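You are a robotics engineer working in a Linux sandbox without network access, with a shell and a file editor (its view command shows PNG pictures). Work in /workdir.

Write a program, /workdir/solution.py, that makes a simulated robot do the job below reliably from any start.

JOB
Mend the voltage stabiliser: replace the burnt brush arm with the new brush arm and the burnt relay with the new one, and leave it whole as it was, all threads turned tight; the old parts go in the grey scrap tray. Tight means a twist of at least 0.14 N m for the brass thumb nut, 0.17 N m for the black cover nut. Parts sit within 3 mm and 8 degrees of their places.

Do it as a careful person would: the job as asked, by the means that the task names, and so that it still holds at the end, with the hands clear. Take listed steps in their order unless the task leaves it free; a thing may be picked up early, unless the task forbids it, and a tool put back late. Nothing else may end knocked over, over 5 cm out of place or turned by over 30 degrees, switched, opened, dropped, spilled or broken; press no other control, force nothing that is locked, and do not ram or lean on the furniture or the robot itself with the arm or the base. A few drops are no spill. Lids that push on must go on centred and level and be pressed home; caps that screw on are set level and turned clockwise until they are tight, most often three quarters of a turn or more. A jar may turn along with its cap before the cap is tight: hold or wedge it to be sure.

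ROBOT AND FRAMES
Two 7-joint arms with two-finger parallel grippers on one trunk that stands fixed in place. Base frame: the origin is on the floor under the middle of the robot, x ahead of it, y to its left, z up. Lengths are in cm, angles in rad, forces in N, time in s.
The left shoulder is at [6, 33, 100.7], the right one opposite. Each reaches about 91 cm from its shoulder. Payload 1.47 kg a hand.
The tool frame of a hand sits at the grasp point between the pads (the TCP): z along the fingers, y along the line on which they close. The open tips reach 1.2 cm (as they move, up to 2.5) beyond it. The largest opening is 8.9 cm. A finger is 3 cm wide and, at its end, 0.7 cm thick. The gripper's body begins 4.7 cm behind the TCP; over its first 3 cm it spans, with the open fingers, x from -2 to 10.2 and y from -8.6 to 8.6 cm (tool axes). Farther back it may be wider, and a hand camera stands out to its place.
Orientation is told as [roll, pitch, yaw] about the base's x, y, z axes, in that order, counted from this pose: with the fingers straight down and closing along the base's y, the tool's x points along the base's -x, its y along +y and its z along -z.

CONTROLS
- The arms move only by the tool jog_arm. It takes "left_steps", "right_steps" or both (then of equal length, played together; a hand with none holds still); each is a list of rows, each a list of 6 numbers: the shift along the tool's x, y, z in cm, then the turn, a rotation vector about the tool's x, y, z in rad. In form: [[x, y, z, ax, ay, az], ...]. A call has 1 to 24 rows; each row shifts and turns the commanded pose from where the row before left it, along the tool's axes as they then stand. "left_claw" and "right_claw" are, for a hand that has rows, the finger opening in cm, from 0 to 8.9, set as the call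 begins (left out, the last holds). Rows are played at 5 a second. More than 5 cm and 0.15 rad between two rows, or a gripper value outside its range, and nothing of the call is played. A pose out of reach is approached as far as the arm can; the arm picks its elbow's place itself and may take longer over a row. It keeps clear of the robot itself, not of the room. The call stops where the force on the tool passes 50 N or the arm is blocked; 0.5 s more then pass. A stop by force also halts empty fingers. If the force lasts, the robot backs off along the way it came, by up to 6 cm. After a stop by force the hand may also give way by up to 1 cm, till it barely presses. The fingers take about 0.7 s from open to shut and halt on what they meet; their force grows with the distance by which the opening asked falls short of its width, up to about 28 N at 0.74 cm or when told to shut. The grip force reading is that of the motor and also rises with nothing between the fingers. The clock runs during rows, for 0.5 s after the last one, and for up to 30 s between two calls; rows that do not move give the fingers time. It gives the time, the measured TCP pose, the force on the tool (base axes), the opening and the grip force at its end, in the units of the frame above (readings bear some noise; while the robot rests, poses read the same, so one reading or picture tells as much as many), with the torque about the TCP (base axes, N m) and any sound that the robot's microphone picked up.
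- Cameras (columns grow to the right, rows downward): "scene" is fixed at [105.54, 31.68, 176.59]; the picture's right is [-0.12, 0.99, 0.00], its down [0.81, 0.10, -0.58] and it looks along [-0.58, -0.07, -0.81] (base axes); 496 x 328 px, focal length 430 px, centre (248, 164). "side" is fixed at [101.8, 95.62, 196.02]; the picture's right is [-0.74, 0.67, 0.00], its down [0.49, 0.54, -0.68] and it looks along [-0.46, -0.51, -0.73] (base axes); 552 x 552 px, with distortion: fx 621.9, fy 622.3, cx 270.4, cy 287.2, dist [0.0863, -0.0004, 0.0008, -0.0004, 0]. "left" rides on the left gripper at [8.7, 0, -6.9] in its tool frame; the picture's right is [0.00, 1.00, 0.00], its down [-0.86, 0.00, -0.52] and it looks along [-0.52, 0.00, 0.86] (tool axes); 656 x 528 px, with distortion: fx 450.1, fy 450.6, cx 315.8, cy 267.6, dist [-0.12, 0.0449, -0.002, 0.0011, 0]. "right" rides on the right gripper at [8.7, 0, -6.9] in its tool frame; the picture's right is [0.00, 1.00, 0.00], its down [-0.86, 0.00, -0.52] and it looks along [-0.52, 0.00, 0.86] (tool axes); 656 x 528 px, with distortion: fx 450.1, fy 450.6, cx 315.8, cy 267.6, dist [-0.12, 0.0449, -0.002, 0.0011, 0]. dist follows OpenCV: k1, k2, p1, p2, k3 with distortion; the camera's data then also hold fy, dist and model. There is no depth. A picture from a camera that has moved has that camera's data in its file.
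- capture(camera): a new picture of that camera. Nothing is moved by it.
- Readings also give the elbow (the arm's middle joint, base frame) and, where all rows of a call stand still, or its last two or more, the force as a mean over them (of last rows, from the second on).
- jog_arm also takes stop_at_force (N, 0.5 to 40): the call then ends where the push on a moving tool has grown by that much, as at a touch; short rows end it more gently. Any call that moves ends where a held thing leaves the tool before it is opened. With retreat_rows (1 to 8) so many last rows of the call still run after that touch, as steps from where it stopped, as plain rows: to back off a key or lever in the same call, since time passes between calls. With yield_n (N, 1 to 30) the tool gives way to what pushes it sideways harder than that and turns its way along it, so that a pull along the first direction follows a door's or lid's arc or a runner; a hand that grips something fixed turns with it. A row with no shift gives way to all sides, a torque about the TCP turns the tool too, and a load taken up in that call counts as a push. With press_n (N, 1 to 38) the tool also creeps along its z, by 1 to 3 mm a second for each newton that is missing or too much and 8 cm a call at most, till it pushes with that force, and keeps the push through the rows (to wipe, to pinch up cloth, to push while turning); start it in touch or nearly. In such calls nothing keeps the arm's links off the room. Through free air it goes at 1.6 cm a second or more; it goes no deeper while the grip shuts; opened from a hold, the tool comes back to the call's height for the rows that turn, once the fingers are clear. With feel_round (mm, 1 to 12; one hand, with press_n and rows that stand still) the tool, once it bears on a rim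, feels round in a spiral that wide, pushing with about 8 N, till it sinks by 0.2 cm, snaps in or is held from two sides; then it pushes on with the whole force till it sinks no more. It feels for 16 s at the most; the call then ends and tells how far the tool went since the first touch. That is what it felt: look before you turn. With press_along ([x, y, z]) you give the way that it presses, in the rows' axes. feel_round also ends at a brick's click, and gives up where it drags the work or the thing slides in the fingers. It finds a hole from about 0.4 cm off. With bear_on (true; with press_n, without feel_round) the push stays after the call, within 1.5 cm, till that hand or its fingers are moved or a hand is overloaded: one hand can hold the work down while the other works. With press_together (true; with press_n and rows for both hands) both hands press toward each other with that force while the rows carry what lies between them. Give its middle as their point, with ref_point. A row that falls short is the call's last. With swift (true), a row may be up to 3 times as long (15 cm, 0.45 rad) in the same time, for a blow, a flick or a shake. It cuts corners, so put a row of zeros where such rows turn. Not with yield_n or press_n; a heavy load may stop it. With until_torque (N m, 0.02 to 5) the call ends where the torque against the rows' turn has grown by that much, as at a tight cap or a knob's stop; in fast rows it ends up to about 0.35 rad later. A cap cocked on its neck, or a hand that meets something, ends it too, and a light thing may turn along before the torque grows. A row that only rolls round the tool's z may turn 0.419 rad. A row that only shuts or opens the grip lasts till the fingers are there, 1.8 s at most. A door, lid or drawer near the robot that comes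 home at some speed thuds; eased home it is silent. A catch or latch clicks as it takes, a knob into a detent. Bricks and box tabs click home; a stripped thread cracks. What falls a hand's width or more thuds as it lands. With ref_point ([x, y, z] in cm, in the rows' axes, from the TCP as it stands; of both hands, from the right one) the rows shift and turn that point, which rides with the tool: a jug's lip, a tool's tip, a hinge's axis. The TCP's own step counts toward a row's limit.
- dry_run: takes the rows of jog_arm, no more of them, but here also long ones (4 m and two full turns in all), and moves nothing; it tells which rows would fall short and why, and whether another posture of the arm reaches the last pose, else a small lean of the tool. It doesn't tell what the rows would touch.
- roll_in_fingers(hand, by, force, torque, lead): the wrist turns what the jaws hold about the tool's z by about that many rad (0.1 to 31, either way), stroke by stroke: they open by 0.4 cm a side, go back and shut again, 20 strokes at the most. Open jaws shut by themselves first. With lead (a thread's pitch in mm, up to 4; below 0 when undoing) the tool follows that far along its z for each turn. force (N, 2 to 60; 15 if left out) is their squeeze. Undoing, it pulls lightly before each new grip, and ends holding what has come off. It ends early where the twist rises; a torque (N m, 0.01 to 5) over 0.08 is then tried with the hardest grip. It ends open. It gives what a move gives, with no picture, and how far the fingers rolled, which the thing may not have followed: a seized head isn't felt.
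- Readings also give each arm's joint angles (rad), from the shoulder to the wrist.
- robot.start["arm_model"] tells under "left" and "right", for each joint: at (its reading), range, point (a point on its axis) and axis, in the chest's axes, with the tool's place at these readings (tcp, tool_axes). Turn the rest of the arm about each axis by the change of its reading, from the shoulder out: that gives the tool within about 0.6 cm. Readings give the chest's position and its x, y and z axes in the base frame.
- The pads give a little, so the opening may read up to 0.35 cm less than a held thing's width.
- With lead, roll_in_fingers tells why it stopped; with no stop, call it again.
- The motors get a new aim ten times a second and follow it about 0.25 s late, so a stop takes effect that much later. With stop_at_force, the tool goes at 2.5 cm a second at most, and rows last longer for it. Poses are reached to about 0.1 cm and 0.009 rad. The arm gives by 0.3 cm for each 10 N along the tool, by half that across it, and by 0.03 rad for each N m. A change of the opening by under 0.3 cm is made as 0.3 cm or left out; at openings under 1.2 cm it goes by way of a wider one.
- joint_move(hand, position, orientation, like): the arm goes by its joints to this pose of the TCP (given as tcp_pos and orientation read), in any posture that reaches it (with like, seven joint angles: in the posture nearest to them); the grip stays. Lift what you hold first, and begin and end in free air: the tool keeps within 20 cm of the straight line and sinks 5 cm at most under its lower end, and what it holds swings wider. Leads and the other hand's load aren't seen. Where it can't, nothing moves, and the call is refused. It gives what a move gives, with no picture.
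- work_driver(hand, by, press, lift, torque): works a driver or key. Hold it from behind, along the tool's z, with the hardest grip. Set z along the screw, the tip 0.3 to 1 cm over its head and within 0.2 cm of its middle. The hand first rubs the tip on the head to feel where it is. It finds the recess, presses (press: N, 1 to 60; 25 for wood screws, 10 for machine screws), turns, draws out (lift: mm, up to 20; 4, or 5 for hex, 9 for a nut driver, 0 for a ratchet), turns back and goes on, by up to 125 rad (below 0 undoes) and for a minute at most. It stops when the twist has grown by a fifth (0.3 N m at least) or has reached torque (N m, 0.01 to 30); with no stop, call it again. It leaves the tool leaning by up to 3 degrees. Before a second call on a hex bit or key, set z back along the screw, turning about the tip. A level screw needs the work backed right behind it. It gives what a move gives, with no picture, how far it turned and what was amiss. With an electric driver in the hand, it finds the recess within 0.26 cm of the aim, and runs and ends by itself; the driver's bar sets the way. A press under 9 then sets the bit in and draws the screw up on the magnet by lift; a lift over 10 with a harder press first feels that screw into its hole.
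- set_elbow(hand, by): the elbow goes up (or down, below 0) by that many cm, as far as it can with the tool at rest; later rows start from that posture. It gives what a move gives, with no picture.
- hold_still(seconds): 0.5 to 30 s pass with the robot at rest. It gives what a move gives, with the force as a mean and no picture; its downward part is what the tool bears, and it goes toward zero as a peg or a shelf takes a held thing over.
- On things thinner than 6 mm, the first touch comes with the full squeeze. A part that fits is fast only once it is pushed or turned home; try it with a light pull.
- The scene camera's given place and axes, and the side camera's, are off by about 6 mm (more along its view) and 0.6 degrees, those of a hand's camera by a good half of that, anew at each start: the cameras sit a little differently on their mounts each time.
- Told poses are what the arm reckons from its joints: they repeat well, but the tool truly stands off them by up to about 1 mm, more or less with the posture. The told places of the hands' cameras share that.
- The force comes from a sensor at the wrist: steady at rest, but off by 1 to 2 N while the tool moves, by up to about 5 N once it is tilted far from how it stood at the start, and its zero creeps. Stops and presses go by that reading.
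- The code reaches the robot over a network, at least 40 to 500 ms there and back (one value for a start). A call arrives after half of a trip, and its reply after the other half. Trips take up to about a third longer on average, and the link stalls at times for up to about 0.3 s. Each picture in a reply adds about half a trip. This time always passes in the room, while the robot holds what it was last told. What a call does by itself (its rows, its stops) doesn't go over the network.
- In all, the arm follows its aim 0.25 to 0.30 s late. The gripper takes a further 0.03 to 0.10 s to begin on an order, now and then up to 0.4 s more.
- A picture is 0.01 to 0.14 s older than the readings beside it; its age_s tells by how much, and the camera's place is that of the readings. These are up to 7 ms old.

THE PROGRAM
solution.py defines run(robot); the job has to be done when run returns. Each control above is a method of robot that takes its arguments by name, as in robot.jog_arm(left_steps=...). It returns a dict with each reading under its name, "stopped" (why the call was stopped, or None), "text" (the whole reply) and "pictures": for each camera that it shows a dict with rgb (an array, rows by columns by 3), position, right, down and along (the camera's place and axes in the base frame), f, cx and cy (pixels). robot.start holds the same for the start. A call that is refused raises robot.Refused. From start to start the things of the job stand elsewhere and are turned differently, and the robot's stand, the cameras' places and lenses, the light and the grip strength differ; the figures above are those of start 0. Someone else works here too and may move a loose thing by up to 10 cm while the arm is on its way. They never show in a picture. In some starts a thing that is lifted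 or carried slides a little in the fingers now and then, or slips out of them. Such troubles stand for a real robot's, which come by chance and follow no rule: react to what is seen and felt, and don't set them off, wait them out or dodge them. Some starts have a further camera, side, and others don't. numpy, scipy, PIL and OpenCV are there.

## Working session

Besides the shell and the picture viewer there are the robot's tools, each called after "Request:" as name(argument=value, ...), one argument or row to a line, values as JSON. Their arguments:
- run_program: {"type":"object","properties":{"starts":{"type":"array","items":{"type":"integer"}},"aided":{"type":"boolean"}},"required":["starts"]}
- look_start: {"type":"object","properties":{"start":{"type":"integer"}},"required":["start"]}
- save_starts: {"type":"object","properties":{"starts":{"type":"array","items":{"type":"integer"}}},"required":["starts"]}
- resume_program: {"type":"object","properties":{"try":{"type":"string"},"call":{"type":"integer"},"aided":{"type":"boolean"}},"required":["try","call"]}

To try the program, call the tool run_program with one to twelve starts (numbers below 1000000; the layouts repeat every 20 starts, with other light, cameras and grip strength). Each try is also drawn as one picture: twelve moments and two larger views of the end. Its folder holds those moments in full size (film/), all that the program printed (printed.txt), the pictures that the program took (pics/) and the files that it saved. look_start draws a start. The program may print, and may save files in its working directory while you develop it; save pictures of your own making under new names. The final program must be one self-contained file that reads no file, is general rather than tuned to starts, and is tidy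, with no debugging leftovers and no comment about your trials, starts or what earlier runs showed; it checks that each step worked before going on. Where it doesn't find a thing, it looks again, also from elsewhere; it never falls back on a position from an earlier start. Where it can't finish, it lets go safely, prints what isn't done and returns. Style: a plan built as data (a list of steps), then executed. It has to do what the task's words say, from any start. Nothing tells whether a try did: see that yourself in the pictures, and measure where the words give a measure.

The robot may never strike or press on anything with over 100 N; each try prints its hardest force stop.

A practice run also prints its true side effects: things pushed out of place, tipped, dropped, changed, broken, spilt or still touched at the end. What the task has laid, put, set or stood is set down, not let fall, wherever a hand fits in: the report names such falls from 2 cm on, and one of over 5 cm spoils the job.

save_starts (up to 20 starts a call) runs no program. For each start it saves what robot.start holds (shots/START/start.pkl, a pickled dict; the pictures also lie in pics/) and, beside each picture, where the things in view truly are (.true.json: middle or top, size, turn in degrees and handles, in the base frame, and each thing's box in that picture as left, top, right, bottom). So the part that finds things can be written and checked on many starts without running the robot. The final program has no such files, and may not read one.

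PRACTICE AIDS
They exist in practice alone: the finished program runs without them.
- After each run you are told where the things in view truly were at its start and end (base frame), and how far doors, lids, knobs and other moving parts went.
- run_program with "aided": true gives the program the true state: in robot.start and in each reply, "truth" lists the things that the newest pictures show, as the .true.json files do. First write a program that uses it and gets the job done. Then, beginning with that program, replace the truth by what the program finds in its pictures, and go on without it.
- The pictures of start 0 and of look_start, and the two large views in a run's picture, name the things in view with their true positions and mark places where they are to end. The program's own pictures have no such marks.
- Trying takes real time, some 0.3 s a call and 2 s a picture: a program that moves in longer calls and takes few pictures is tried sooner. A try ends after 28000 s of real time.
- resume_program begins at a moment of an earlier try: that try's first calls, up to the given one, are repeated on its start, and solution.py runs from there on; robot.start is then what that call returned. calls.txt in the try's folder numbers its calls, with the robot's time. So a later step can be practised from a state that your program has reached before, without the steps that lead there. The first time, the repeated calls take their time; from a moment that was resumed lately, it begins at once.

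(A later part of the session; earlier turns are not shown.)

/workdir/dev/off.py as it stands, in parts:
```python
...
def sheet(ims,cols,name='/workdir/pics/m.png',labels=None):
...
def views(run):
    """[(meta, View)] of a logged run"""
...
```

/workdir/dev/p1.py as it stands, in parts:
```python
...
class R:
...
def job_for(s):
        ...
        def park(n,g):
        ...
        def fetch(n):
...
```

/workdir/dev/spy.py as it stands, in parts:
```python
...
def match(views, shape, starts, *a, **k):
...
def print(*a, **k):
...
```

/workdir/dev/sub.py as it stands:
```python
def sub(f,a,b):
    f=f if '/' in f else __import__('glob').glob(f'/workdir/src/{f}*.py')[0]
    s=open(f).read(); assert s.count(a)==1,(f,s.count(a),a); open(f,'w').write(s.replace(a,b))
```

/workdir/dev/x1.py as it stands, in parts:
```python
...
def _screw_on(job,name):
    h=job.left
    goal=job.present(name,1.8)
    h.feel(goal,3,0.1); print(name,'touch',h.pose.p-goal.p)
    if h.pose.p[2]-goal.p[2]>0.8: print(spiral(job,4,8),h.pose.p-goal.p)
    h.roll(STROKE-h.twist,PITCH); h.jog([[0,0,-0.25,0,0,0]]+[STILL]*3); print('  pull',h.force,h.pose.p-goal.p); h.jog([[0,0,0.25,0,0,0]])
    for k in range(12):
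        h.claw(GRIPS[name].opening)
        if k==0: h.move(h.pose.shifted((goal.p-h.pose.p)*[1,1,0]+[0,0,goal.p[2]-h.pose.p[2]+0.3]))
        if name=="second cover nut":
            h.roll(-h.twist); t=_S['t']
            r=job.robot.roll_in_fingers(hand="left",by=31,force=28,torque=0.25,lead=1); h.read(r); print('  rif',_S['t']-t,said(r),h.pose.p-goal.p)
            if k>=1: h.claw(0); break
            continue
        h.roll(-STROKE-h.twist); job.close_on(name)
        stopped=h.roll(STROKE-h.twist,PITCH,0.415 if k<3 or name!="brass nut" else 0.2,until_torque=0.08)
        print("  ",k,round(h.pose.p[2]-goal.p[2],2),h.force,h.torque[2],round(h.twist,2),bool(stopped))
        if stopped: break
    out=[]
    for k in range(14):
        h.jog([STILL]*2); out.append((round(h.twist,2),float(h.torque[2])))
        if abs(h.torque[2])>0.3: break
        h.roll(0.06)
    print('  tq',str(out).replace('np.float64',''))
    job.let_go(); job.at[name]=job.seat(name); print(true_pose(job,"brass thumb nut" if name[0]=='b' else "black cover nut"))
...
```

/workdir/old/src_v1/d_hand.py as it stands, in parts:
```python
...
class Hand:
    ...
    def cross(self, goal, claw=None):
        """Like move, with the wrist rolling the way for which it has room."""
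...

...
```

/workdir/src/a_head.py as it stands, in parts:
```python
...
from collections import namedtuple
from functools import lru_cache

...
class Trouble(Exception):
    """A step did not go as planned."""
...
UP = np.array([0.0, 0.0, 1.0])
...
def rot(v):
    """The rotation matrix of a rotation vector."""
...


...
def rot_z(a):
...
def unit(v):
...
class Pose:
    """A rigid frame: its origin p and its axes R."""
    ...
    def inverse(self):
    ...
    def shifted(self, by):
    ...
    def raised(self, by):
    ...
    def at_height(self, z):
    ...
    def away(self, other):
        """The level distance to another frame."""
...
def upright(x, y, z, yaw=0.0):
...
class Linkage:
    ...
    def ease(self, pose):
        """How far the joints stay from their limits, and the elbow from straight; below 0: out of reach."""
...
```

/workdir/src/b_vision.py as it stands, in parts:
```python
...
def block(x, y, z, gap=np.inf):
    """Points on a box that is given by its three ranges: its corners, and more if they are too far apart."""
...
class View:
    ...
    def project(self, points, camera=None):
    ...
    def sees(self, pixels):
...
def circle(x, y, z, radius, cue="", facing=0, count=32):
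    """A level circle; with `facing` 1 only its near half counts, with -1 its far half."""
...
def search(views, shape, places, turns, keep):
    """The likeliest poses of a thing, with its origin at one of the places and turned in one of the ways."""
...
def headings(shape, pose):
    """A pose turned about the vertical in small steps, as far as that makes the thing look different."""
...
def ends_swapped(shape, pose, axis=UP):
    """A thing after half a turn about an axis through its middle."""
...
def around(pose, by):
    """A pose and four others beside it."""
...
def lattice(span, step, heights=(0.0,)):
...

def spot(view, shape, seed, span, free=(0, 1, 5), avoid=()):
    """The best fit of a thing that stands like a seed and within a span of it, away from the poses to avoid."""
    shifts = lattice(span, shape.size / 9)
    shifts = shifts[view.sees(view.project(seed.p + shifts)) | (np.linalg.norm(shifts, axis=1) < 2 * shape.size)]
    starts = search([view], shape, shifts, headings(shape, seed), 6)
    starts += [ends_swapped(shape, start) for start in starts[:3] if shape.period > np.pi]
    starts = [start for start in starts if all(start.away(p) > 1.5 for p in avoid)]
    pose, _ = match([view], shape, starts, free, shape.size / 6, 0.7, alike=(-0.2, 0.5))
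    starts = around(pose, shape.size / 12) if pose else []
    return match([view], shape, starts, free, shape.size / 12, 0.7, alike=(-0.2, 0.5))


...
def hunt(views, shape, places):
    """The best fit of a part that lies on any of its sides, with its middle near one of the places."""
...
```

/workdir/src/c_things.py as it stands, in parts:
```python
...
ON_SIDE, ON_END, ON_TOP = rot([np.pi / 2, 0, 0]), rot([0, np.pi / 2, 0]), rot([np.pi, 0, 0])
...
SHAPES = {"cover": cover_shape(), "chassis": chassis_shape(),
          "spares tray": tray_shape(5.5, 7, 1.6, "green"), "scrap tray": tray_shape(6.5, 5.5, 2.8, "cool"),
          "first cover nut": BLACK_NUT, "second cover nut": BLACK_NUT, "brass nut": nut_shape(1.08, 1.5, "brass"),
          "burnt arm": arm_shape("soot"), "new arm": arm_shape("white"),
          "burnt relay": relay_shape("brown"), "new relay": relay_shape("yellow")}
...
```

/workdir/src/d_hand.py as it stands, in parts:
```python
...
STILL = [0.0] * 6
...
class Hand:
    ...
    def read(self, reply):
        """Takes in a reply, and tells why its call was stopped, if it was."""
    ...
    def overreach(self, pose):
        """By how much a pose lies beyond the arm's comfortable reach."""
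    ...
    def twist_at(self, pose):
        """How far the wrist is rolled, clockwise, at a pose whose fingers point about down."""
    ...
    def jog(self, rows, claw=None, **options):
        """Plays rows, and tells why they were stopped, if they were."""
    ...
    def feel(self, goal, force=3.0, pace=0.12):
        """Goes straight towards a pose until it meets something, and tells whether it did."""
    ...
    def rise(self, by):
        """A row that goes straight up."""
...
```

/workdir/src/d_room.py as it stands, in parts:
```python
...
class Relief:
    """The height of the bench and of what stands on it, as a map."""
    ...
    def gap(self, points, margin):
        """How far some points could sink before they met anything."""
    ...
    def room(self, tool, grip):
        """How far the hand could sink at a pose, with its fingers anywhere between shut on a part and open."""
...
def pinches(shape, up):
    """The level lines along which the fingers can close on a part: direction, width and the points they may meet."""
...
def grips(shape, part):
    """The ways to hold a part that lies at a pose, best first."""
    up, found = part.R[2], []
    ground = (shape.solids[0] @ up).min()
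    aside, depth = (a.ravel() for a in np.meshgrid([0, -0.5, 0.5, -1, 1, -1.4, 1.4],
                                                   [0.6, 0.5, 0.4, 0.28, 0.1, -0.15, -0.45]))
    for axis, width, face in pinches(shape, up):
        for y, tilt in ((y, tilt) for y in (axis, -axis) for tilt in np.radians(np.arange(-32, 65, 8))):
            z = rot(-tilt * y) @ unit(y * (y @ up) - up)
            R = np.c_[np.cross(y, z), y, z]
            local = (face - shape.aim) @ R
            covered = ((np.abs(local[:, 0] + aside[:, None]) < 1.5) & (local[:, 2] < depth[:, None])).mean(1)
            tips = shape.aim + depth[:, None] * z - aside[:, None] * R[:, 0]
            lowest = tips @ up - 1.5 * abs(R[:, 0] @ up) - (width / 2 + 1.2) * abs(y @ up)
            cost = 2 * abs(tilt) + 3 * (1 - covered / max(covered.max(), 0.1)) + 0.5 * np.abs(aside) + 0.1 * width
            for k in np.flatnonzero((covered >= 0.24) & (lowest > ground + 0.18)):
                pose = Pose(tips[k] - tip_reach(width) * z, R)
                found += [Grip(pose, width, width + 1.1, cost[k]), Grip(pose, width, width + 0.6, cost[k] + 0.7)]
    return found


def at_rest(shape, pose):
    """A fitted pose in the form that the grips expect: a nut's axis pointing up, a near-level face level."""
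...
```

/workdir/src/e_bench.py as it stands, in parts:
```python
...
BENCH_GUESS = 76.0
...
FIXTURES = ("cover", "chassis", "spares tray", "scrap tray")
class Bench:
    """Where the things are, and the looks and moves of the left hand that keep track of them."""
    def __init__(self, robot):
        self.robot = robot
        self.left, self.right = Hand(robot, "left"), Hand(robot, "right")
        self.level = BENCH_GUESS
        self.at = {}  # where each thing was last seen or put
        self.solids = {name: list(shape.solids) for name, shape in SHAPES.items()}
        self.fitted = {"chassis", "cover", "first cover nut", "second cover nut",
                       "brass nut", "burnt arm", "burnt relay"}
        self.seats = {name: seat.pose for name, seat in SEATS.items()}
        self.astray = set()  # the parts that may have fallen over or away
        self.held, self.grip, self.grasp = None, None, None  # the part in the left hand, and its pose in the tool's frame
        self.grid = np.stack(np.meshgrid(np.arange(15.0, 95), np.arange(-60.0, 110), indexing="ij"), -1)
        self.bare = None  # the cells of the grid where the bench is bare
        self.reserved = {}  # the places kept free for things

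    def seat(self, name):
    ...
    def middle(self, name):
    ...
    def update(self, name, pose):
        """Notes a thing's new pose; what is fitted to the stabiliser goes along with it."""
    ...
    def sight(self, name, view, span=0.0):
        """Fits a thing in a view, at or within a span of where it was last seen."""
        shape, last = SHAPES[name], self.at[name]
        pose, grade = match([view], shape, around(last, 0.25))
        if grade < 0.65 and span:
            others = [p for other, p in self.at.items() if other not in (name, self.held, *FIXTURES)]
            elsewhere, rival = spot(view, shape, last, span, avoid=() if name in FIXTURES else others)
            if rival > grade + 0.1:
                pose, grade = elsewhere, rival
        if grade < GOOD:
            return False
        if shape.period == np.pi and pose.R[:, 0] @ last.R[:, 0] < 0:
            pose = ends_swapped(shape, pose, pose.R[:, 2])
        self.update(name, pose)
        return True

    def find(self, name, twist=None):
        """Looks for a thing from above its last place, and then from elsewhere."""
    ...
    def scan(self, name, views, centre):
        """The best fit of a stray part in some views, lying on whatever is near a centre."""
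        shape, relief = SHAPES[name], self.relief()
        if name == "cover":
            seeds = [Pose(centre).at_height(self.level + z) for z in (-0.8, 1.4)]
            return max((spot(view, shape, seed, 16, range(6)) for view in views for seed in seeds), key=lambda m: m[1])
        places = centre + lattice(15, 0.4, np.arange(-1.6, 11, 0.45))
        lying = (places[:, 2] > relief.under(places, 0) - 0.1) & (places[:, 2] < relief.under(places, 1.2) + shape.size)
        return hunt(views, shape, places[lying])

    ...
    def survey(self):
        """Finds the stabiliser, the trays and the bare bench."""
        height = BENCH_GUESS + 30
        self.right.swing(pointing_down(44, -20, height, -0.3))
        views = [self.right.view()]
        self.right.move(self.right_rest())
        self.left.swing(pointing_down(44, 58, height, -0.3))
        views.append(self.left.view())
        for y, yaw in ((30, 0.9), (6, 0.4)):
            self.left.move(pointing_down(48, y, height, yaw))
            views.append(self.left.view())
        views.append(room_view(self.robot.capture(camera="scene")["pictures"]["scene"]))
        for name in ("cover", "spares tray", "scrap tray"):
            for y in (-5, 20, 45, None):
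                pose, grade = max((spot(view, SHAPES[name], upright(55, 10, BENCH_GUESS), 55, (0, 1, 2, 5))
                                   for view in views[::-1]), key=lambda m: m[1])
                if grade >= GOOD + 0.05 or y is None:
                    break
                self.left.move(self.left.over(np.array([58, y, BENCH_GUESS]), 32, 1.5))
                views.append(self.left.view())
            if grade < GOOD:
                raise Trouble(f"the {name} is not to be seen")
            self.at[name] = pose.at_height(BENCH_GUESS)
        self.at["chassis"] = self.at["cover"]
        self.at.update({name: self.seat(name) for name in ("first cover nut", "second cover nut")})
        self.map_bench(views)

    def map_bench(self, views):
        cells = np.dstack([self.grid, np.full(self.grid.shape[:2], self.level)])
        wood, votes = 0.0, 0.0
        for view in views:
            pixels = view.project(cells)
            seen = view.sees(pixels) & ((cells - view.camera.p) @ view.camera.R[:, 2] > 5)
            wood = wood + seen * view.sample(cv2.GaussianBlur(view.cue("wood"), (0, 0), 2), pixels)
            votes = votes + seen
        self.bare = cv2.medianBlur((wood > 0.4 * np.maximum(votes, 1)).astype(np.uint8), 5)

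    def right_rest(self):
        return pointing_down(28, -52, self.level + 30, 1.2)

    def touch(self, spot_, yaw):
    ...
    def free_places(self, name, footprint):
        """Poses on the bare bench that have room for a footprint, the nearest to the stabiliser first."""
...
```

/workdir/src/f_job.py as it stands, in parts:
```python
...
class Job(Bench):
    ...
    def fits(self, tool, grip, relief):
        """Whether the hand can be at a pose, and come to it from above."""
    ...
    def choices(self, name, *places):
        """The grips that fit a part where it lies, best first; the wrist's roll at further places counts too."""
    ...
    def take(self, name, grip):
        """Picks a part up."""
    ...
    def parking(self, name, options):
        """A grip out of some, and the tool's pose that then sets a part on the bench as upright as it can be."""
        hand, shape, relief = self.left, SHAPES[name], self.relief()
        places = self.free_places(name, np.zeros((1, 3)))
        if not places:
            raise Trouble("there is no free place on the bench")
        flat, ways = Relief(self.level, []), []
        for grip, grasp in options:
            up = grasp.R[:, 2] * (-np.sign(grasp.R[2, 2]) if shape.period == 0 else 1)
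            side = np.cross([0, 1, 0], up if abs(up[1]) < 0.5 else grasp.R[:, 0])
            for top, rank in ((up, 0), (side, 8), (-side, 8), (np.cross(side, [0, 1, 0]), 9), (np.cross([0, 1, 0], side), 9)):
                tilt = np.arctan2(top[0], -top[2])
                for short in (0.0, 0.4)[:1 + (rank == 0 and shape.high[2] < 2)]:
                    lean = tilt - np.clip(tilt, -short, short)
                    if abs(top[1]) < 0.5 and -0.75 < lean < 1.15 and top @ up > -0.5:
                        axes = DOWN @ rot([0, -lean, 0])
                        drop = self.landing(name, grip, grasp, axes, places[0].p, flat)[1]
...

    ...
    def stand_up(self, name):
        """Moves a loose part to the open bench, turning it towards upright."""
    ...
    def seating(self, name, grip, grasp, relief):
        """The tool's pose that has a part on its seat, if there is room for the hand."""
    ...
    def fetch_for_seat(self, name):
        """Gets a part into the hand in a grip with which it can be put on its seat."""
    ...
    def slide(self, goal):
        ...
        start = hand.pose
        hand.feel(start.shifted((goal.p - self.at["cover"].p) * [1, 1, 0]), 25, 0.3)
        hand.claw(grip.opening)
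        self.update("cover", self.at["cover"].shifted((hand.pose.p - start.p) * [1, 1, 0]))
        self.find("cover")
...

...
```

```bash
cd /workdir && cat > /tmp/e2.py <<'EOF'
import sys; sys.path.insert(0,'dev')
from sub import sub
sub('d_room','''            local = (face - shape.aim) @ R
            covered = ((np.abs(local[:, 0] + aside[:, None]) < 1.5) & (local[:, 2] < depth[:, None])).mean(1)
            tips = shape.aim + depth[:, None] * z - aside[:, None] * R[:, 0]
            lowest = tips @ up - 1.5 * abs(R[:, 0] @ up) - (width / 2 + 1.2) * abs(y @ up)
            cost = 2 * abs(tilt) + 3 * (1 - covered / max(covered.max(), 0.1)) + 0.5 * np.abs(aside) + 0.1 * width
''','''            local = (face - centre) @ R
            covered = ((np.abs(local[:, 0] + aside[:, None]) < 1.5) & (local[:, 2] < depth[:, None])).mean(1)
            tips = centre + depth[:, None] * z - aside[:, None] * R[:, 0]
            lowest = tips @ up - 1.5 * abs(R[:, 0] @ up) - (width / 2 + 1.2) * abs(y @ up)
            cost = 2 * abs(tilt) + 3 * (1 - covered / max(covered.max(), 0.1)) + 0.5 * np.abs(aside) + 0.08 * width**2
''')
sub('d_room','''    for axis, width, face in pinches(shape, up):
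''','''    for axis, width, face in pinches(shape, up):
        centre = shape.aim + axis * (axis @ (shape.middle - shape.aim))
''')
sub('b_vision','''def spot(view, shape, seed, span, free=(0, 1, 5), avoid=()):
    """The best fit of a thing that stands like a seed and within a span of it, away from the poses to avoid."""
    shifts = lattice(span, shape.size / 9)
    shifts = shifts[view.sees(view.project(seed.p + shifts)) | (np.linalg.norm(shifts, axis=1) < 2 * shape.size)]
    starts = search([view], shape, shifts, headings(shape, seed), 6)
    starts += [ends_swapped(shape, start) for start in starts[:3] if shape.period > np.pi]
    starts = [start for start in starts if all(start.away(p) > 1.5 for p in avoid)]
''','''def spot(view, shape, seed, span, free=(0, 1, 5), vacant=None):
    """The best fit of a thing that stands like a seed and within a span of it, at a place that is `vacant`."""
    shifts = lattice(span, shape.size / 9)
    shifts = shifts[view.sees(view.project(seed.p + shifts)) | (np.linalg.norm(shifts, axis=1) < 2 * shape.size)]
    if vacant:
        shifts = shifts[vacant(seed.p + shifts)]
    starts = search([view], shape, shifts, headings(shape, seed), 6) if len(shifts) else []
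    starts += [ends_swapped(shape, start) for start in starts[:3] if shape.period > np.pi]
''')
sub('e_bench','''        shape, last = SHAPES[name], self.at[name]
        pose, grade = match([view], shape, around(last, 0.25))
        if grade < 0.65 and span:
            others = [p for other, p in self.at.items() if other not in (name, self.held, *FIXTURES)]
            elsewhere, rival = spot(view, shape, last, span, avoid=() if name in FIXTURES else others)
''','''        shape, last = SHAPES[name], self.at[name]
        free = (0, 1, 5) if self.left.mount.any() else (0, 1, 2, 5)
        pose, grade = match([view], shape, around(last, 0.25), free)
        if grade < 0.65 and span:
            elsewhere, rival = spot(view, shape, last, span, free, partial(self.vacant, name))
''')
sub('e_bench','''        self.update(name, pose)
        return True
''','''        self.update(name, pose.at_height(last.p[2]))
        return True

    def vacant(self, name, places):
        """Which of some places are on the bench, and for a part not taken by another one."""
        cells = np.clip(np.round(places[:, :2] - self.grid[0, 0]), 0, np.array(self.top.shape) - 1).astype(int)
        free = self.top[tuple(cells.T)] > 0
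        for other in set(self.at) - {name, self.held, *self.astray, *FIXTURES} if name not in FIXTURES else ():
            free &= np.linalg.norm((places - self.middle(other))[:, :2], axis=1) > 1.6 * (other not in self.fitted)
        return free
''')
sub('e_bench','''        self.bare = None  # the cells of the grid where the bench is bare
''','''        self.top, self.bare = None, None  # the cells of the grid that are on the bench, and where its wood is bare
''')
sub('e_bench','''        return hunt(views, shape, places[lying])''','''        return hunt(views, shape, places[lying & self.vacant(name, places)])''')
sub('e_bench','''        for name in ("cover", "spares tray", "scrap tray"):
            for y in (-5, 20, 45, None):
                pose, grade = max((spot(view, SHAPES[name], upright(55, 10, BENCH_GUESS), 55, (0, 1, 2, 5))
                                   for view in views[::-1]), key=lambda m: m[1])
''','''        self.map_bench(views)
        seed = upright(55, 10, BENCH_GUESS)
        for name in ("cover", "spares tray", "scrap tray"):
            for y in (-5, 20, 45, None):
                pose, grade = max((spot(view, SHAPES[name], seed, 55, (0, 1, 2, 5), partial(self.vacant, name))
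                                   for view in views[::-1]), key=lambda m: m[1])
''')
sub('e_bench','''("first cover nut", "second cover nut")})
        self.map_bench(views)
''','''("first cover nut", "second cover nut")})
''')
sub('e_bench','''        self.bare = cv2.medianBlur((wood > 0.4 * np.maximum(votes, 1)).astype(np.uint8), 5)
''','''        self.bare = cv2.medianBlur((wood > 0.4 * np.maximum(votes, 1)).astype(np.uint8), 5)
        patches = cv2.findContours(cv2.morphologyEx(self.bare, cv2.MORPH_OPEN, np.ones((7, 7))), cv2.RETR_EXTERNAL, 1)[0]
        outline = np.concatenate([patch for patch in patches if cv2.contourArea(patch) > 150])
        self.top = cv2.fillConvexPoly(np.zeros_like(self.bare), cv2.convexHull(outline), 1)
''')
sub('a_head','from functools import lru_cache','from functools import lru_cache, partial')
sub('f_job','''        hand.feel(start.shifted((goal.p - self.at["cover"].p) * [1, 1, 0]), 25, 0.3)
''','''        hand.jog([hand.rise(0.3), STILL])
        hand.feel(start.shifted((goal.p - self.at["cover"].p) * [1, 1, 0]).raised(0.3), 32, 0.3)
        hand.jog([hand.rise(-0.3), STILL])
''')
EOF
python /tmp/e2.py; cat dev/g4.py | cut -c1-200; cat dev/p1.py | cut -c1-200
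```

```text
from off import *
ims=[]
def test(tag,V,T):
    for name,tn in (('cover','red steel cover'),('spares tray','green spares tray'),('scrap tray','grey scrap tray')):
        t=T(tn); out=[]; t0=time.time(); sh=SHAPES[name]
        for v in V:
            seed=upright(55,10,76)
            p,g=spot(v,sh,seed,55,(0,1,2,5))
            c=p@true_centre(name) if p else None
            out.append('-' if p is None else f"{g:.2f} e{np.hypot(*(c[:2]-t['centre'][:2])):.1f} z{p.p[2]-seed.p[2]:.1f}")
        print(tag,name[:6],' | '.join(out),round(time.time()-t0,1))
for s in (0,1,2,3):
    V=views(f'009_start{s}')[:5]; test(s,V,lambda n:[t for v in V for t in v.m['truth'] if t['name']==n][0])
    ims+=[(np.dstack([V[k].cue('wood')]*3)*255).astype(np.uint8)[::2,::2] for k in(0,2,4)]
for s in (4,21,42,68,97):
    A=load(f'007_start{s}'); V=[mkview(a,None,f'007_start{s}') for a in A[:4]]; test(s,V,lambda n:tru(A,n))
sheet(ims,4)
from off import *
class R:
    class Refused(Exception): pass
def job_for(s):
    r=R(); r.start=pickle.load(open(f'/workdir/shots/{s}/start.pkl','rb')); job=Job(r)
    T={}
    for f in glob.glob(f'/workdir/shots/{s}/pics/*.true.json'):
        for t in json.load(open(f))['things']: T.setdefault(t['name'],t)
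    T.setdefault('grey scrap tray',dict(centre=[*(T['scrap'].get('centre') or T['scrap'].get('top'))[:2],77.4],yaw=-90))
    def pose(n,tn):
        t=T[tn]; Rm=rot_z(np.radians(t['yaw'])); return Pose(np.array(t['centre'])-Rm@true_centre(n),Rm)
    for tn,n in NAMES.items():
        if n in('chassis','new arm','new relay','spares tray','scrap tray'): job.at[n]=pose(n,tn)
    job.at['chassis']=job.at['chassis'].at_height(76); job.at['cover']=job.at['chassis']
    for n in ('spares tray','scrap tray'): job.at[n]=job.at[n].at_height(76)
    job.at['new arm']=job.at['new arm'].at_height(77.4); job.at['new relay']=job.at['new relay'].at_height(77.7)
    for n in ('new arm','new relay'): job.solids['spares tray'].append(job.at['spares tray'].inverse()@job.at[n]@HOLDERS[n])
    job.at.update({n:job.seat(n) for n in('first cover nut','second cover nut')})
    V=[room_view(r.start['pictures'][c]) for c in('scene','side') if c in r.start['pictures']]
    job.map_bench(V)
    d=job.grid-job.at['chassis'].p[:2]; job.bare|=((abs(d[...,0])<13)&(d[...,1]>0)&(d[...,1]<45)).astype(np.uint8)
    return job,T
def gs(job,part,g):
    t=part@g.pose; return f"[tilt{np.degrees(np.pi-t.tilt):.0f} tw{job.left.twist_at(t):.1f} c{g.cost:.1f} w{g.width} o{g.opening-g.width:.1f} tip{(g.pose@[0,0,tip_reach(g.width)]).round(2)}]"
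if __name__=='__main__':
  for s in (map(int,sys.argv[1].split(',')) if len(sys.argv)>1 else range(20)):
    t0=time.time(); job,T=job_for(s); h=job.left; out=[f"== {s} box {sp(job.at['chassis'])}"]
    try:
        cover=job.at['cover']
        tools = [pointing_down(*(cover @ p)) for p in ([7, 4, 16], [-7, -4, 16], [0, 0, 24])]
        shift = max((h.within_reach(tool).p - tool.p for tool in tools), key=length)
        if shift.any(): out.append(f"shift {shift.round(1)}"); job.update('cover',cover.shifted(shift+0.7*unit(shift)))
        P=job.free_places("cover", block((-8.6, 8.6), (-6.1, 6.1), (0,), 2)); job.reserved['cover']=P[0]; out.append(f"cover->{sp(P[0])} of {len(P)}")
        def park(n,g):
            job.held,job.grip,job.grasp=n,g,g.pose.inverse(); job.fitted.discard(n)
            _,tool=job.parking(n,[(g,job.grasp)]); job.at[n]=tool@job.grasp; job.held=None; out.append(f"{n[:5]}->{sp(job.at[n])} tw{h.twist_at(tool):.1f}")
        for n in('first cover nut','second cover nut'): park(n,job.nut_grip(n,-STROKE))
        g=next(job.choices('cover')); job.fitted.discard('cover'); job.at['cover']=P[0].raised(-.8); 
        job.at.update({name: job.seat(name) for name in ("brass nut", "burnt arm", "burnt relay")})
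        park('brass nut',job.nut_grip('brass nut',-STROKE))
        def scrap(n,g):
            job.held,job.grip,job.grasp=n,g,g.pose.inverse(); job.fitted.discard(n)
            tool=job.scrap_pose(); job.at[n]=tool@job.grasp; job.held=None; out.append(f"\n  scrap {n}: tilt{np.degrees(np.pi-tool.tilt):.0f} tw{h.twist_at(tool):.1f} low{(job.at[n]@SHAPES[n].points)[
        g=next(job.choices('burnt arm')); out.append('\n  burnt arm '+gs(job,job.at['burnt arm'],g)); scrap('burnt arm',g)
        def fetch(n):
            relief, seats = job.relief(without=n), [job.seat(n)] * bool(SHAPES[n].period)
            g=next((g for g in job.choices(n,*seats) if g.cost < 3.3 and job.seating(n, g, g.pose.inverse(), relief)), None)
            out.append(f"\n  {n} "+(gs(job,job.at[n],g)+f" seat tw{h.twist_at(job.seating(n,g,g.pose.inverse(),relief)):.1f}" if g else 'NONE')); job.at[n]=job.seat(n); job.fitted.add(n)
        fetch('new arm'); fetch('brass nut')
        pose,side=job.hold_pose(); out.append(f"\n  hold side{side} ease{job.right.linkage.ease(pose):.2f}")
        g=grip_from_above(SHAPES['burnt relay'], 1.0, side * np.pi / 2)._replace(width=2.8, opening=3.8); out.append(gs(job,job.at['burnt relay'],g)+f" room{job.relief('burnt relay').room(job.at['burn
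        scrap('burnt relay',g)
        if job.at["new relay"].R[:, 0] @ job.at["new arm"].R[:, 0] < 0: job.at["new relay"] = job.at["new relay"].turned(np.pi)
        fetch('new relay'); fetch('cover'); fetch('first cover nut'); fetch('second cover nut')
    except Exception as e:
        import traceback; out.append('\nFAILED '+traceback.format_exc()[-500:])
    print(' '.join(out),f"{time.time()-t0:.0f}s")
```

```bash
cd /workdir && cat > /tmp/e3.py <<'EOF'
import sys; sys.path.insert(0,'dev')
from sub import sub
sub('e_bench','''        """Which of some places are on the bench, and for a part not taken by another one."""
        cells = np.clip(np.round(places[:, :2] - self.grid[0, 0]), 0, np.array(self.top.shape) - 1).astype(int)
        free = self.top[tuple(cells.T)] > 0
        for other in set(self.at) - {name, self.held, *self.astray, *FIXTURES} if name not in FIXTURES else ():
            free &= np.linalg.norm((places - self.middle(other))[:, :2], axis=1) > 1.6 * (other not in self.fitted)
        return free
''','''        """At which of some places a thing can be: a big one only on the bench, a part not inside another one."""
        if name in FIXTURES:
            cells = np.clip(places[:, :2] - self.grid[0, 0], 0, np.array(self.top.shape) - 1)
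            return self.top[tuple(cells.round().astype(int).T)] > 0
        others = set(self.at) - {name, self.held, *self.astray, *self.fitted, *FIXTURES}
        return np.all([np.ones(len(places)), *[np.hypot(*(places - self.middle(o)).T[:2]) > 1.6 for o in others]], 0)
''')
sub('e_bench','''        patches = cv2.findContours(cv2.morphologyEx(self.bare, cv2.MORPH_OPEN, np.ones((7, 7))), cv2.RETR_EXTERNAL, 1)[0]
        outline = np.concatenate([patch for patch in patches if cv2.contourArea(patch) > 150])
        self.top = cv2.fillConvexPoly(np.zeros_like(self.bare), cv2.convexHull(outline), 1)
''','''        broad = cv2.morphologyEx(self.bare, cv2.MORPH_OPEN, np.ones((5, 5)))
        patches = [p for p in cv2.findContours(broad, cv2.RETR_EXTERNAL, 1)[0] if cv2.contourArea(p) > 150]
        if not patches:
            raise Trouble("the bench is not to be seen")
        hull = cv2.fillConvexPoly(np.zeros_like(broad), cv2.convexHull(np.concatenate(patches)), 1)
        self.top = cv2.dilate(hull, np.ones((13, 3)))
''')
EOF
python /tmp/e3.py; cat > dev/g16.py <<'EOF'
from off import *
ims=[];lab=[]
for run in sys.argv[1:]:
  for d in sorted(glob.glob(f'/workdir/runs/{run}*')):
    V=views(d.split('/')[-1])[:5]; b=Bench.__new__(Bench); b.level=76.; b.grid=np.stack(np.meshgrid(np.arange(15.0, 95), np.arange(-60.0, 110), indexing="ij"), -1); b.map_bench(V)
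    im=np.dstack([b.bare*200,b.top*100,b.top*0]).astype(np.uint8)
    for v in V:
        for t in v.m['truth'] or []:
            if 'tray' in t['name'] or 'stabil' in t['name']: cv2.circle(im,(int(t['centre'][1]+60),int(t['centre'][0]-15)),2,(255,255,255),-1)
    ims.append(cv2.resize(im,None,fx=1.6,fy=1.6,interpolation=cv2.INTER_NEAREST)); lab.append(d[-3:])
sheet(ims,4,labels=lab)
EOF
cd dev && python g16.py 030 009
```

```text
(no output)
```

View /workdir/pics/m.png

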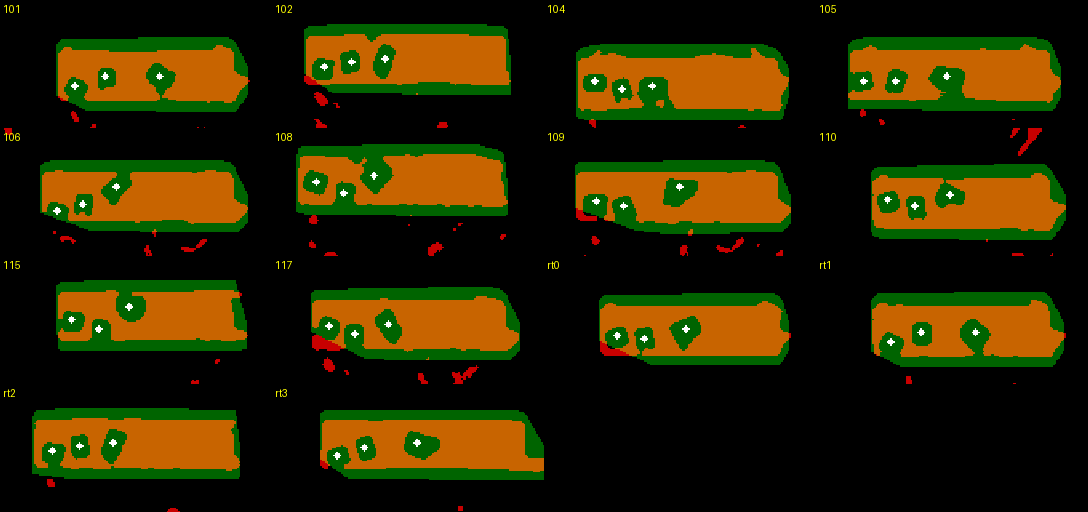

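```bash
cd /workdir && cat > /tmp/e4.py <<'EOF'
import sys; sys.path.insert(0,'dev')
from sub import sub
sub('e_bench','''        hull = cv2.fillConvexPoly(np.zeros_like(broad), cv2.convexHull(np.concatenate(patches)), 1)
        self.top = cv2.dilate(hull, np.ones((13, 3)))
''','''        corners = cv2.boxPoints(cv2.minAreaRect(np.concatenate(patches)))
        self.top = cv2.fillConvexPoly(np.zeros_like(broad), corners.round().astype(np.int32), 1)
''')
sub('f_job','''    def fits(self, tool, grip, relief):
        """Whether the hand can be at a pose, and come to it from above."""
        hand = self.left
        return (hand.overreach(tool.raised(4)) <= 0.6 and abs(hand.twist_at(tool)) < 2.8
                and relief.room(tool, grip) > 0.17 and hand.linkage.ease(tool) > 0.1)
''','''    def fits(self, tool, grip, relief):
        """Whether the hand can be at a pose, and come to it from above; it is less strict once a part is held."""
        hand, slack = self.left, 0.3 * bool(self.held)
        return (hand.overreach(tool.raised(4)) <= 0.6 + slack and abs(hand.twist_at(tool)) < 2.8 + slack / 10
                and relief.room(tool, grip) > 0.17 - slack and hand.linkage.ease(tool) > 0.1 - slack / 10)
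''')
sub('f_job','''            if grip:
                return self.take(name, grip)
            self.stand_up(name)
''','''            if grip:
                self.take(name, grip)
            else:
                self.stand_up(name)
''')
sub('f_job','''        for _ in range(5):
            if self.held != name:
                self.find(name)
            if self.held == name or name in self.fitted:
                self.fetch(name)
                if self.seating(name, self.grip, self.grasp, self.relief()):
                    return
                self.park()
                continue
''','''        for _ in range(8):
            if self.held != name:
                self.find(name)
            if self.held == name or name in self.fitted:
                self.fetch(name)
                planned = self.seating(name, self.grip, self.grasp, self.relief())
                if planned:
                    return planned
                self.park()
                continue
''')
sub('f_job','''        """Gets a part into the hand in a grip with which it can be put on its seat."""''','''        """Gets a part into the hand in a grip with which it can be seated, and gives the tool's pose for that."""''')
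sub('f_job','''        self.fetch_for_seat(name)
        planned = self.seating(name, self.grip, self.grasp, self.relief())
''','''        planned = self.fetch_for_seat(name)
''')
EOF
python /tmp/e4.py; cat > dev/p2.py <<'EOF'
from p1 import *
rng=np.random.default_rng(int(sys.argv[2]) if len(sys.argv)>2 else 0)
def rests(n):
    sh=SHAPES[n]; R=list(sh.rests)
    if 'relay' in n: R=[np.eye(3),ON_SIDE,ON_END,ON_TOP]
    if 'arm' in n: R=[rot([0,-0.157,0]),ON_TOP,ON_SIDE,ON_SIDE.T,ON_END.T]
    return R
for s in map(int,sys.argv[1].split(',')):
    job,T=job_for(s); h=job.left
    job.reserved['cover']=job.free_places("cover", block((-8.6, 8.6), (-6.1, 6.1), (0,), 2))[0]
    job.fitted-={'cover','first cover nut','second cover nut','brass nut','burnt arm','burnt relay'}
    job.at['cover']=job.reserved['cover'].raised(-.8); del job.at['first cover nut'],job.at['second cover nut']
    for n in ('brass nut','new arm','new relay'):
        for k,R0 in enumerate(rests(n)):
          for where in ('bench','bench','chassis'):
            sh=SHAPES[n]; t0=time.time()
            if where=='bench':
                P=job.free_places(n,np.zeros((1,3))); c=P[rng.integers(min(len(P),600))].p
            else: c=job.at['chassis']@[rng.uniform(3,6.5),rng.uniform(1.5,4)*rng.choice([1,-1.2]),0]
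            Rm=rot_z(rng.uniform(0,6.3))@R0; pose=Pose(c-Rm@sh.middle,Rm); job.at[n]=pose; job.held=None
            rel=Relief(job.level,[p@so for m,p in job.at.items() if m!=n for so in job.solids[m]])
            job.at[n]=pose=pose.raised(-rel.gap(pose@sh.points,0)); out=[]
            for it in range(5):
                relief, seats = job.relief(without=n), [job.seat(n)] * bool(sh.period)
                options = job.choices(n, *seats) if job.at[n].tilt < 0.3 else ()
                g = next((g for g in options if g.cost < 3.3 and job.seating(n, g, g.pose.inverse(), relief)), None)
                if g: out.append('OK'); break
                try:
                    options = [(grip, grip.pose.inverse()) for grip in job.choices(n)]
                    if not options: out.append('NOGRIP'); break
                    g,_=job.parking(n,options); t=job.at[n]@g.pose
                    job.held,job.grip,job.grasp=n,g,g.pose.inverse(); _,tool=job.parking(n,[(g,job.grasp)]); job.held=None
                    p=tool@job.grasp; out.append(f"w{g.width}:{np.degrees(np.pi-t.tilt):.0f}>{np.degrees(np.pi-tool.tilt):.0f}=t{np.degrees(p.tilt):.0f}")
                    top=p.R@np.where(np.abs(p.R[2])==np.abs(p.R[2]).max(),np.sign(p.R[2]),0); R=rot(unit(np.cross(top,UP)+1e-9)*np.arccos(min(top[2],1)))@p.R
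                    p=at_rest(sh,Pose(p@sh.middle-R@sh.middle,R)); job.at[n]=p.raised(job.level-(p@sh.points)[:,2].min())
                except Trouble as e: out.append('NOPARK'); job.held=None; break
            print(s,n,k,where,' '.join(out),f'{time.time()-t0:.0f}s')
        del job.at[n]
EOF
cd dev; timeout 550 python p2.py 1
```

```text
1 brass nut 0 bench OK 0s
1 brass nut 0 bench OK 0s
1 brass nut 0 chassis NOGRIP 1s
1 brass nut 1 bench w1.5:16>0=t90 w1.5:0>0=t90 w1.5:0>0=t90 w1.5:0>0=t90 w1.5:0>0=t90 7s
1 brass nut 1 bench w1.5:0>0=t90 w1.5:0>0=t90 w1.5:0>0=t90 w1.5:0>0=t90 w1.5:0>0=t90 6s
1 brass nut 1 chassis w1.5:0>0=t90 w1.5:0>0=t90 w1.5:0>0=t90 w1.5:0>0=t90 w1.5:0>0=t90 6s
1 new arm 0 bench OK 0s
1 new arm 0 bench OK 0s
1 new arm 0 chassis NOGRIP 0s
1 new arm 1 bench NOPARK 0s
1 new arm 1 bench NOPARK 0s
1 new arm 1 chassis NOGRIP 0s
1 new arm 2 bench w4.9:32>35=t93 w4.9:32>35=t93 w4.9:32>35=t93 w4.9:32>35=t93 w4.9:32>35=t93 3s
1 new arm 2 bench w4.9:32>35=t93 w4.9:32>35=t93 w4.9:32>35=t93 w4.9:32>35=t93 w4.9:32>35=t93 4s
1 new arm 2 chassis NOGRIP 0s
1 new arm 3 bench w1.0:24>24=t90 w1.6:24>43=t109 w1.6:24>43=t109 w1.6:24>43=t109 w1.6:24>43=t109 12s
1 new arm 3 bench w4.9:32>35=t93 w4.9:32>35=t93 w4.9:32>35=t93 w4.9:32>35=t93 w4.9:32>35=t93 3s
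1 new arm 3 chassis w4.9:32>35=t93 w4.9:32>35=t93 w4.9:32>35=t93 w4.9:32>35=t93 w4.9:32>35=t93 4s
1 new arm 4 bench w1.6:8>8=t74 w1.6:24>43=t109 w1.6:24>43=t109 w1.6:24>43=t109 w1.6:24>43=t109 8s
1 new arm 4 bench w1.6:24>43=t109 w1.6:24>43=t109 w1.6:24>43=t109 w1.6:24>43=t109 w1.6:24>43=t109 9s
1 new arm 4 chassis w1.6:16>51=t125 w1.6:24>43=t109 w1.6:24>43=t109 w1.6:24>43=t109 w1.6:24>43=t109 8s
1 new relay 0 bench OK 0s
1 new relay 0 bench OK 0s
1 new relay 0 chassis OK 0s
1 new relay 1 bench w2.8:0>0=t90 w2.8:0>0=t90 w2.8:0>0=t90 w2.8:0>0=t90 w2.8:0>0=t90 5s
1 new relay 1 bench w2.8:8>8=t106 w2.8:0>0=t90 w2.8:0>0=t90 w2.8:0>0=t90 w2.8:0>0=t90 4s
1 new relay 1 chassis NOGRIP 0s
1 new relay 2 bench w2.1:0>0=t90 w2.1:0>0=t90 w2.1:0>0=t90 w2.1:0>0=t90 w2.1:0>0=t90 5s
1 new relay 2 bench NOGRIP 0s
1 new relay 2 chassis NOGRIP 0s
1 new relay 3 bench w2.8:48>42=t174 w2.8:48>42=t174 w2.8:48>42=t174 w2.8:48>42=t174 w2.8:48>42=t174 12s
1 new relay 3 bench w2.1:48>42=t174 w2.1:48>42=t174 w2.1:48>42=t174 w2.1:48>42=t174 w2.1:48>42=t174 11s
1 new relay 3 chassis NOPARK 1s
```

```bash
cd /workdir/dev && cat > /tmp/d1.py <<'EOF'
import sys; sys.path.insert(0,'/workdir/dev')
from p1 import *
job,T=job_for(1); h=job.left
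job.fitted-={'cover','first cover nut','second cover nut','brass nut','burnt arm','burnt relay'}
for k in ('cover','first cover nut','second cover nut'): del job.at[k]
for n,R0 in (('new relay',ON_SIDE),('new arm',ON_SIDE),('brass nut',ON_SIDE)):
    sh=SHAPES[n]; Rm=rot_z(0.5)@R0; pose=Pose(np.array([55,22,76])-Rm@sh.middle,Rm); pose=pose.raised(76-(pose@sh.points)[:,2].min()); job.at[n]=pose
    G=grips(sh,pose); C=list(job.choices(n)); print(n,len(G),len(C))
    from collections import Counter
    def key(g):
        t=pose@g.pose; return (g.width,round(np.degrees(np.arcsin(t.R[2,0]))),round(float(t.R[:,2]@pose.R[:,2]),1))
    print(sorted(Counter(key(g) for g in G if g.width in(2.8,4.9,2.16)).items()))
    print(sorted(Counter(key(g) for g in C if g.width in(2.8,4.9,2.16)).items()))
    del job.at[n]
EOF
python /tmp/d1.py | sed 's/np.float64//g; s/, /,/g' | cut -c1-700
```

```text
new relay 2484 1032
[((2.8,-64,-0.9),24),((2.8,-64,0.9),24),((2.8,-56,-0.8),24),((2.8,-56,0.8),24),((2.8,-48,-0.7),28),((2.8,-48,0.7),28),((2.8,-40,-0.6),28),((2.8,-40,0.6),28),((2.8,-32,-0.5),34),((2.8,-32,0.5),34),((2.8,-24,-0.4),42),((2.8,-24,0.4),42),((2.8,-16,-0.3),58),((2.8,-16,0.3),58),((2.8,-8,-0.1),78),((2.8,-8,0.1),78),((2.8,0,-0.0),156),((2.8,8,-0.1),78),((2.8,8,0.1),78),((2.8,16,-0.3),58),((2.8,16,0.3),58),((2.8,24,-0.4),42),((2.8,24,0.4),42),((2.8,32,-0.5),34),((2.8,32,0.5),34)]
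[((2.8,-40,0.6),28),((2.8,-32,-0.5),34),((2.8,-32,0.5),34),((2.8,-24,-0.4),42),((2.8,-24,0.4),42),((2.8,-16,-0.3),58),((2.8,-16,0.3),58),((2.8,-8,-0.1),78),((2.8,-8,0.1),78),((2.8,0,-0.0),156),((2.8,8,-0.1),78),((2.8,8,0.1),78),((2.8,16,-0.3),58),((2.8,16,0.3),58),((2.8,24,-0.4),42),((2.8,24,0.4),42),((2.8,32,-0.5),34),((2.8,32,0.5),34)]
new arm 1326 774
[((4.9,-64,-0.9),18),((4.9,-64,0.9),18),((4.9,-56,-0.8),18),((4.9,-56,0.8),18),((4.9,-48,-0.7),18),((4.9,-48,0.7),18),((4.9,-40,-0.6),20),((4.9,-40,0.6),20),((4.9,-32,-0.5),24),((4.9,-32,0.5),24),((4.9,-24,-0.4),26),((4.9,-24,0.4),26),((4.9,-16,-0.3),36),((4.9,-16,0.3),36),((4.9,-8,-0.1),50),((4.9,-8,0.1),50),((4.9,0,-0.0),180),((4.9,8,-0.1),50),((4.9,8,0.1),50),((4.9,16,-0.3),36),((4.9,16,0.3),36),((4.9,24,-0.4),26),((4.9,24,0.4),26),((4.9,32,-0.5),24),((4.9,32,0.5),24)]
[((4.9,-32,-0.5),24),((4.9,-24,-0.4),26),((4.9,-16,-0.3),36),((4.9,-16,0.3),24),((4.9,-8,-0.1),50),((4.9,-8,0.1),43),((4.9,0,-0.0),180),((4.9,8,-0.1),50),((4.9,8,0.1),43),((4.9,16,-0.3),36),((4.9,16,0.3),24),((4.9,24,-0.4),26),((4.9,32,-0.5),24)]
brass nut 2440 1854
[((2.16,-64,-0.9),24),((2.16,-64,0.9),24),((2.16,-56,-0.8),26),((2.16,-56,0.8),26),((2.16,-48,-0.7),26),((2.16,-48,0.7),26),((2.16,-40,-0.6),30),((2.16,-40,0.6),30),((2.16,-32,-0.5),34),((2.16,-32,0.5),34),((2.16,-24,-0.4),40),((2.16,-24,0.4),40),((2.16,-16,-0.3),46),((2.16,-16,0.3),46),((2.16,-8,-0.1),66),((2.16,-8,0.1),66),((2.16,0,-0.0),140),((2.16,8,-0.1),66),((2.16,8,0.1),66),((2.16,16,-0.3),46),((2.16,16,0.3),46),((2.16,24,-0.4),40),((2.16,24,0.4),40),((2.16,32,-0.5),34),((2.16,32,0.5),34)]
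[((2.16,-40,0.6),30),((2.16,-32,-0.5),34),((2.16,-32,0.5),34),((2.16,-24,-0.4),40),((2.16,-24,0.4),40),((2.16,-16,-0.3),46),((2.16,-16,0.3),46),((2.16,-8,-0.1),66),((2.16,-8,0.1),66),((2.16,0,-0.0),140),((2.16,8,-0.1),66),((2.16,8,0.1),66),((2.16,16,-0.3),46),((2.16,16,0.3),46),((2.16,24,-0.4),40),((2.16,24,0.4),40),((2.16,32,-0.5),34),((2.16,32,0.5),34)]
```

```bash
cd /workdir && cat > /tmp/e5.py <<'EOF'
import sys; sys.path.insert(0,'dev')
from sub import sub
sub('d_room','z = rot(-tilt * y) @','z = rot(tilt * y) @')
sub('d_room','np.arange(-32, 65, 8)','np.arange(-40, 65, 8)')
sub('f_job','''            up = grasp.R[:, 2] * (-np.sign(grasp.R[2, 2]) if shape.period == 0 else 1)
''','''            up = grasp.R[:, 2] * (-1 if shape.period == 0 and grasp.R[2, 2] > 0 else 1)
''')
sub('f_job','tilt = np.arctan2(top[0], -top[2])','tilt = np.arctan2(-top[0], -top[2])')
s=open('src/f_job.py').read().replace('rot([0, -lean, 0])','rot([0, lean, 0])'); open('src/f_job.py','w').write(s)
EOF
python /tmp/e5.py; cd dev; timeout 550 python p2.py 1
```

```text
1 brass nut 0 bench OK 0s
1 brass nut 0 bench OK 0s
1 brass nut 0 chassis NOGRIP 2s
1 brass nut 1 bench w2.16:8>59=t141 OK 2s
1 brass nut 1 bench w1.5:0>0=t90 w2.16:8>59=t141 OK 3s
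1 brass nut 1 chassis w2.16:64>26=t52 w2.16:8>59=t141 OK 3s
1 new arm 0 bench OK 0s
1 new arm 0 bench OK 0s
1 new arm 0 chassis NOGRIP 0s
1 new arm 1 bench w4.9:32>58=t154 w4.9:32>58=t154 w4.9:32>58=t154 w4.9:32>58=t154 w4.9:32>58=t154 1s
1 new arm 1 bench w4.9:32>58=t154 w4.9:32>58=t154 w4.9:32>58=t154 w4.9:32>58=t154 w4.9:32>58=t154 1s
1 new arm 1 chassis NOGRIP 0s
1 new arm 2 bench w4.9:8>59=t141 w4.9:32>58=t154 w4.9:32>58=t154 w4.9:32>58=t154 w4.9:32>58=t154 2s
1 new arm 2 bench w4.9:8>59=t141 w4.9:32>58=t154 w4.9:32>58=t154 w4.9:32>58=t154 w4.9:32>58=t154 2s
1 new arm 2 chassis NOGRIP 0s
1 new arm 3 bench w1.0:24>24=t90 w1.6:8>59=t141 NOPARK 4s
1 new arm 3 bench w4.9:8>59=t141 w4.9:32>58=t154 w4.9:32>58=t154 w4.9:32>58=t154 w4.9:32>58=t154 3s
1 new arm 3 chassis w4.9:8>59=t141 w4.9:32>58=t154 w4.9:32>58=t154 w4.9:32>58=t154 w4.9:32>58=t154 2s
1 new arm 4 bench w1.6:8>8=t74 w1.6:16>51=t125 w1.6:16>51=t125 w1.6:16>51=t125 w1.6:16>51=t125 6s
1 new arm 4 bench w1.6:16>51=t125 w1.6:16>51=t125 w1.6:16>51=t125 w1.6:16>51=t125 w1.6:16>51=t125 7s
1 new arm 4 chassis w1.6:8>59=t141 NOPARK 1s
1 new relay 0 bench OK 0s
1 new relay 0 bench OK 0s
1 new relay 0 chassis OK 0s
1 new relay 1 bench w2.8:32>58=t116 w2.8:32>58=t116 w2.8:32>58=t116 w2.8:32>58=t116 w2.8:32>58=t116 5s
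1 new relay 1 bench w2.8:8>8=t106 w2.8:0>0=t90 w2.8:32>58=t116 w2.8:32>58=t116 w2.8:32>58=t116 4s
1 new relay 1 chassis NOGRIP 0s
1 new relay 2 bench w2.1:0>0=t90 w2.1:0>0=t90 w2.1:32>58=t116 w2.1:32>58=t116 w2.1:32>58=t116 6s
1 new relay 2 bench NOGRIP 0s
1 new relay 2 chassis NOGRIP 0s
1 new relay 3 bench w2.8:32>58=t154 w2.8:32>58=t154 w2.8:32>58=t154 w2.8:32>58=t154 w2.8:32>58=t154 9s
1 new relay 3 bench w2.1:32>58=t154 w2.1:32>58=t154 w2.1:32>58=t154 w2.1:32>58=t154 w2.1:32>58=t154 9s
1 new relay 3 chassis w2.1:32>58=t154 w2.1:32>58=t154 w2.1:32>58=t154 w2.1:32>58=t154 w2.1:32>58=t154 8s
```

```bash
cd /workdir && python - <<'EOF'
import sys; sys.path.insert(0,'dev')
from sub import sub
sub('f_job','tilt = np.arctan2(-top[0], -top[2])','tilt = np.arctan2(top[0], -top[2])')
EOF
cd dev; timeout 550 python p2.py 1
```

```text
1 brass nut 0 bench OK 0s
1 brass nut 0 bench OK 0s
1 brass nut 0 chassis NOGRIP 1s
1 brass nut 1 bench w2.16:8>59=t23 OK 1s
1 brass nut 1 bench w1.5:0>0=t90 w1.5:0>0=t90 w1.5:0>0=t90 w1.5:0>0=t90 w1.5:0>0=t90 6s
1 brass nut 1 chassis w2.16:64>26=t0 OK 1s
1 new arm 0 bench OK 0s
1 new arm 0 bench OK 0s
1 new arm 0 chassis NOGRIP 0s
1 new arm 1 bench NOPARK 0s
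1 new arm 1 bench NOPARK 0s
1 new arm 1 chassis NOGRIP 0s
1 new arm 2 bench w1.0:0>0=t90 w4.9:56>11=t23 OK 1s
1 new arm 2 bench w4.9:8>59=t23 OK 1s
1 new arm 2 chassis NOGRIP 0s
1 new arm 3 bench w1.0:24>24=t90 w1.0:0>0=t90 w4.9:56>11=t23 OK 2s
1 new arm 3 bench w4.9:8>59=t23 OK 2s
1 new arm 3 chassis w4.9:8>59=t23 OK 2s
1 new arm 4 bench w1.6:8>59=t23 OK 0s
1 new arm 4 bench w1.6:8>59=t23 OK 2s
1 new arm 4 chassis w1.6:8>8=t90 w1.6:56>11=t23 OK 2s
1 new relay 0 bench OK 0s
1 new relay 0 bench OK 0s
1 new relay 0 chassis OK 0s
1 new relay 1 bench w2.8:32>58=t0 OK 2s
1 new relay 1 bench w2.8:8>8=t90 w2.8:0>0=t90 w2.8:48>42=t0 OK 2s
1 new relay 1 chassis NOGRIP 0s
1 new relay 2 bench w2.1:0>0=t90 w2.1:0>0=t90 w2.1:48>42=t0 OK 4s
1 new relay 2 bench NOGRIP 0s
1 new relay 2 chassis NOGRIP 0s
1 new relay 3 bench w2.8:32>58=t90 w2.8:0>0=t90 w2.8:48>42=t0 OK 4s
1 new relay 3 bench w2.1:56>34=t90 w2.1:0>0=t90 w2.1:48>42=t0 OK 5s
1 new relay 3 chassis NOPARK 1s
```

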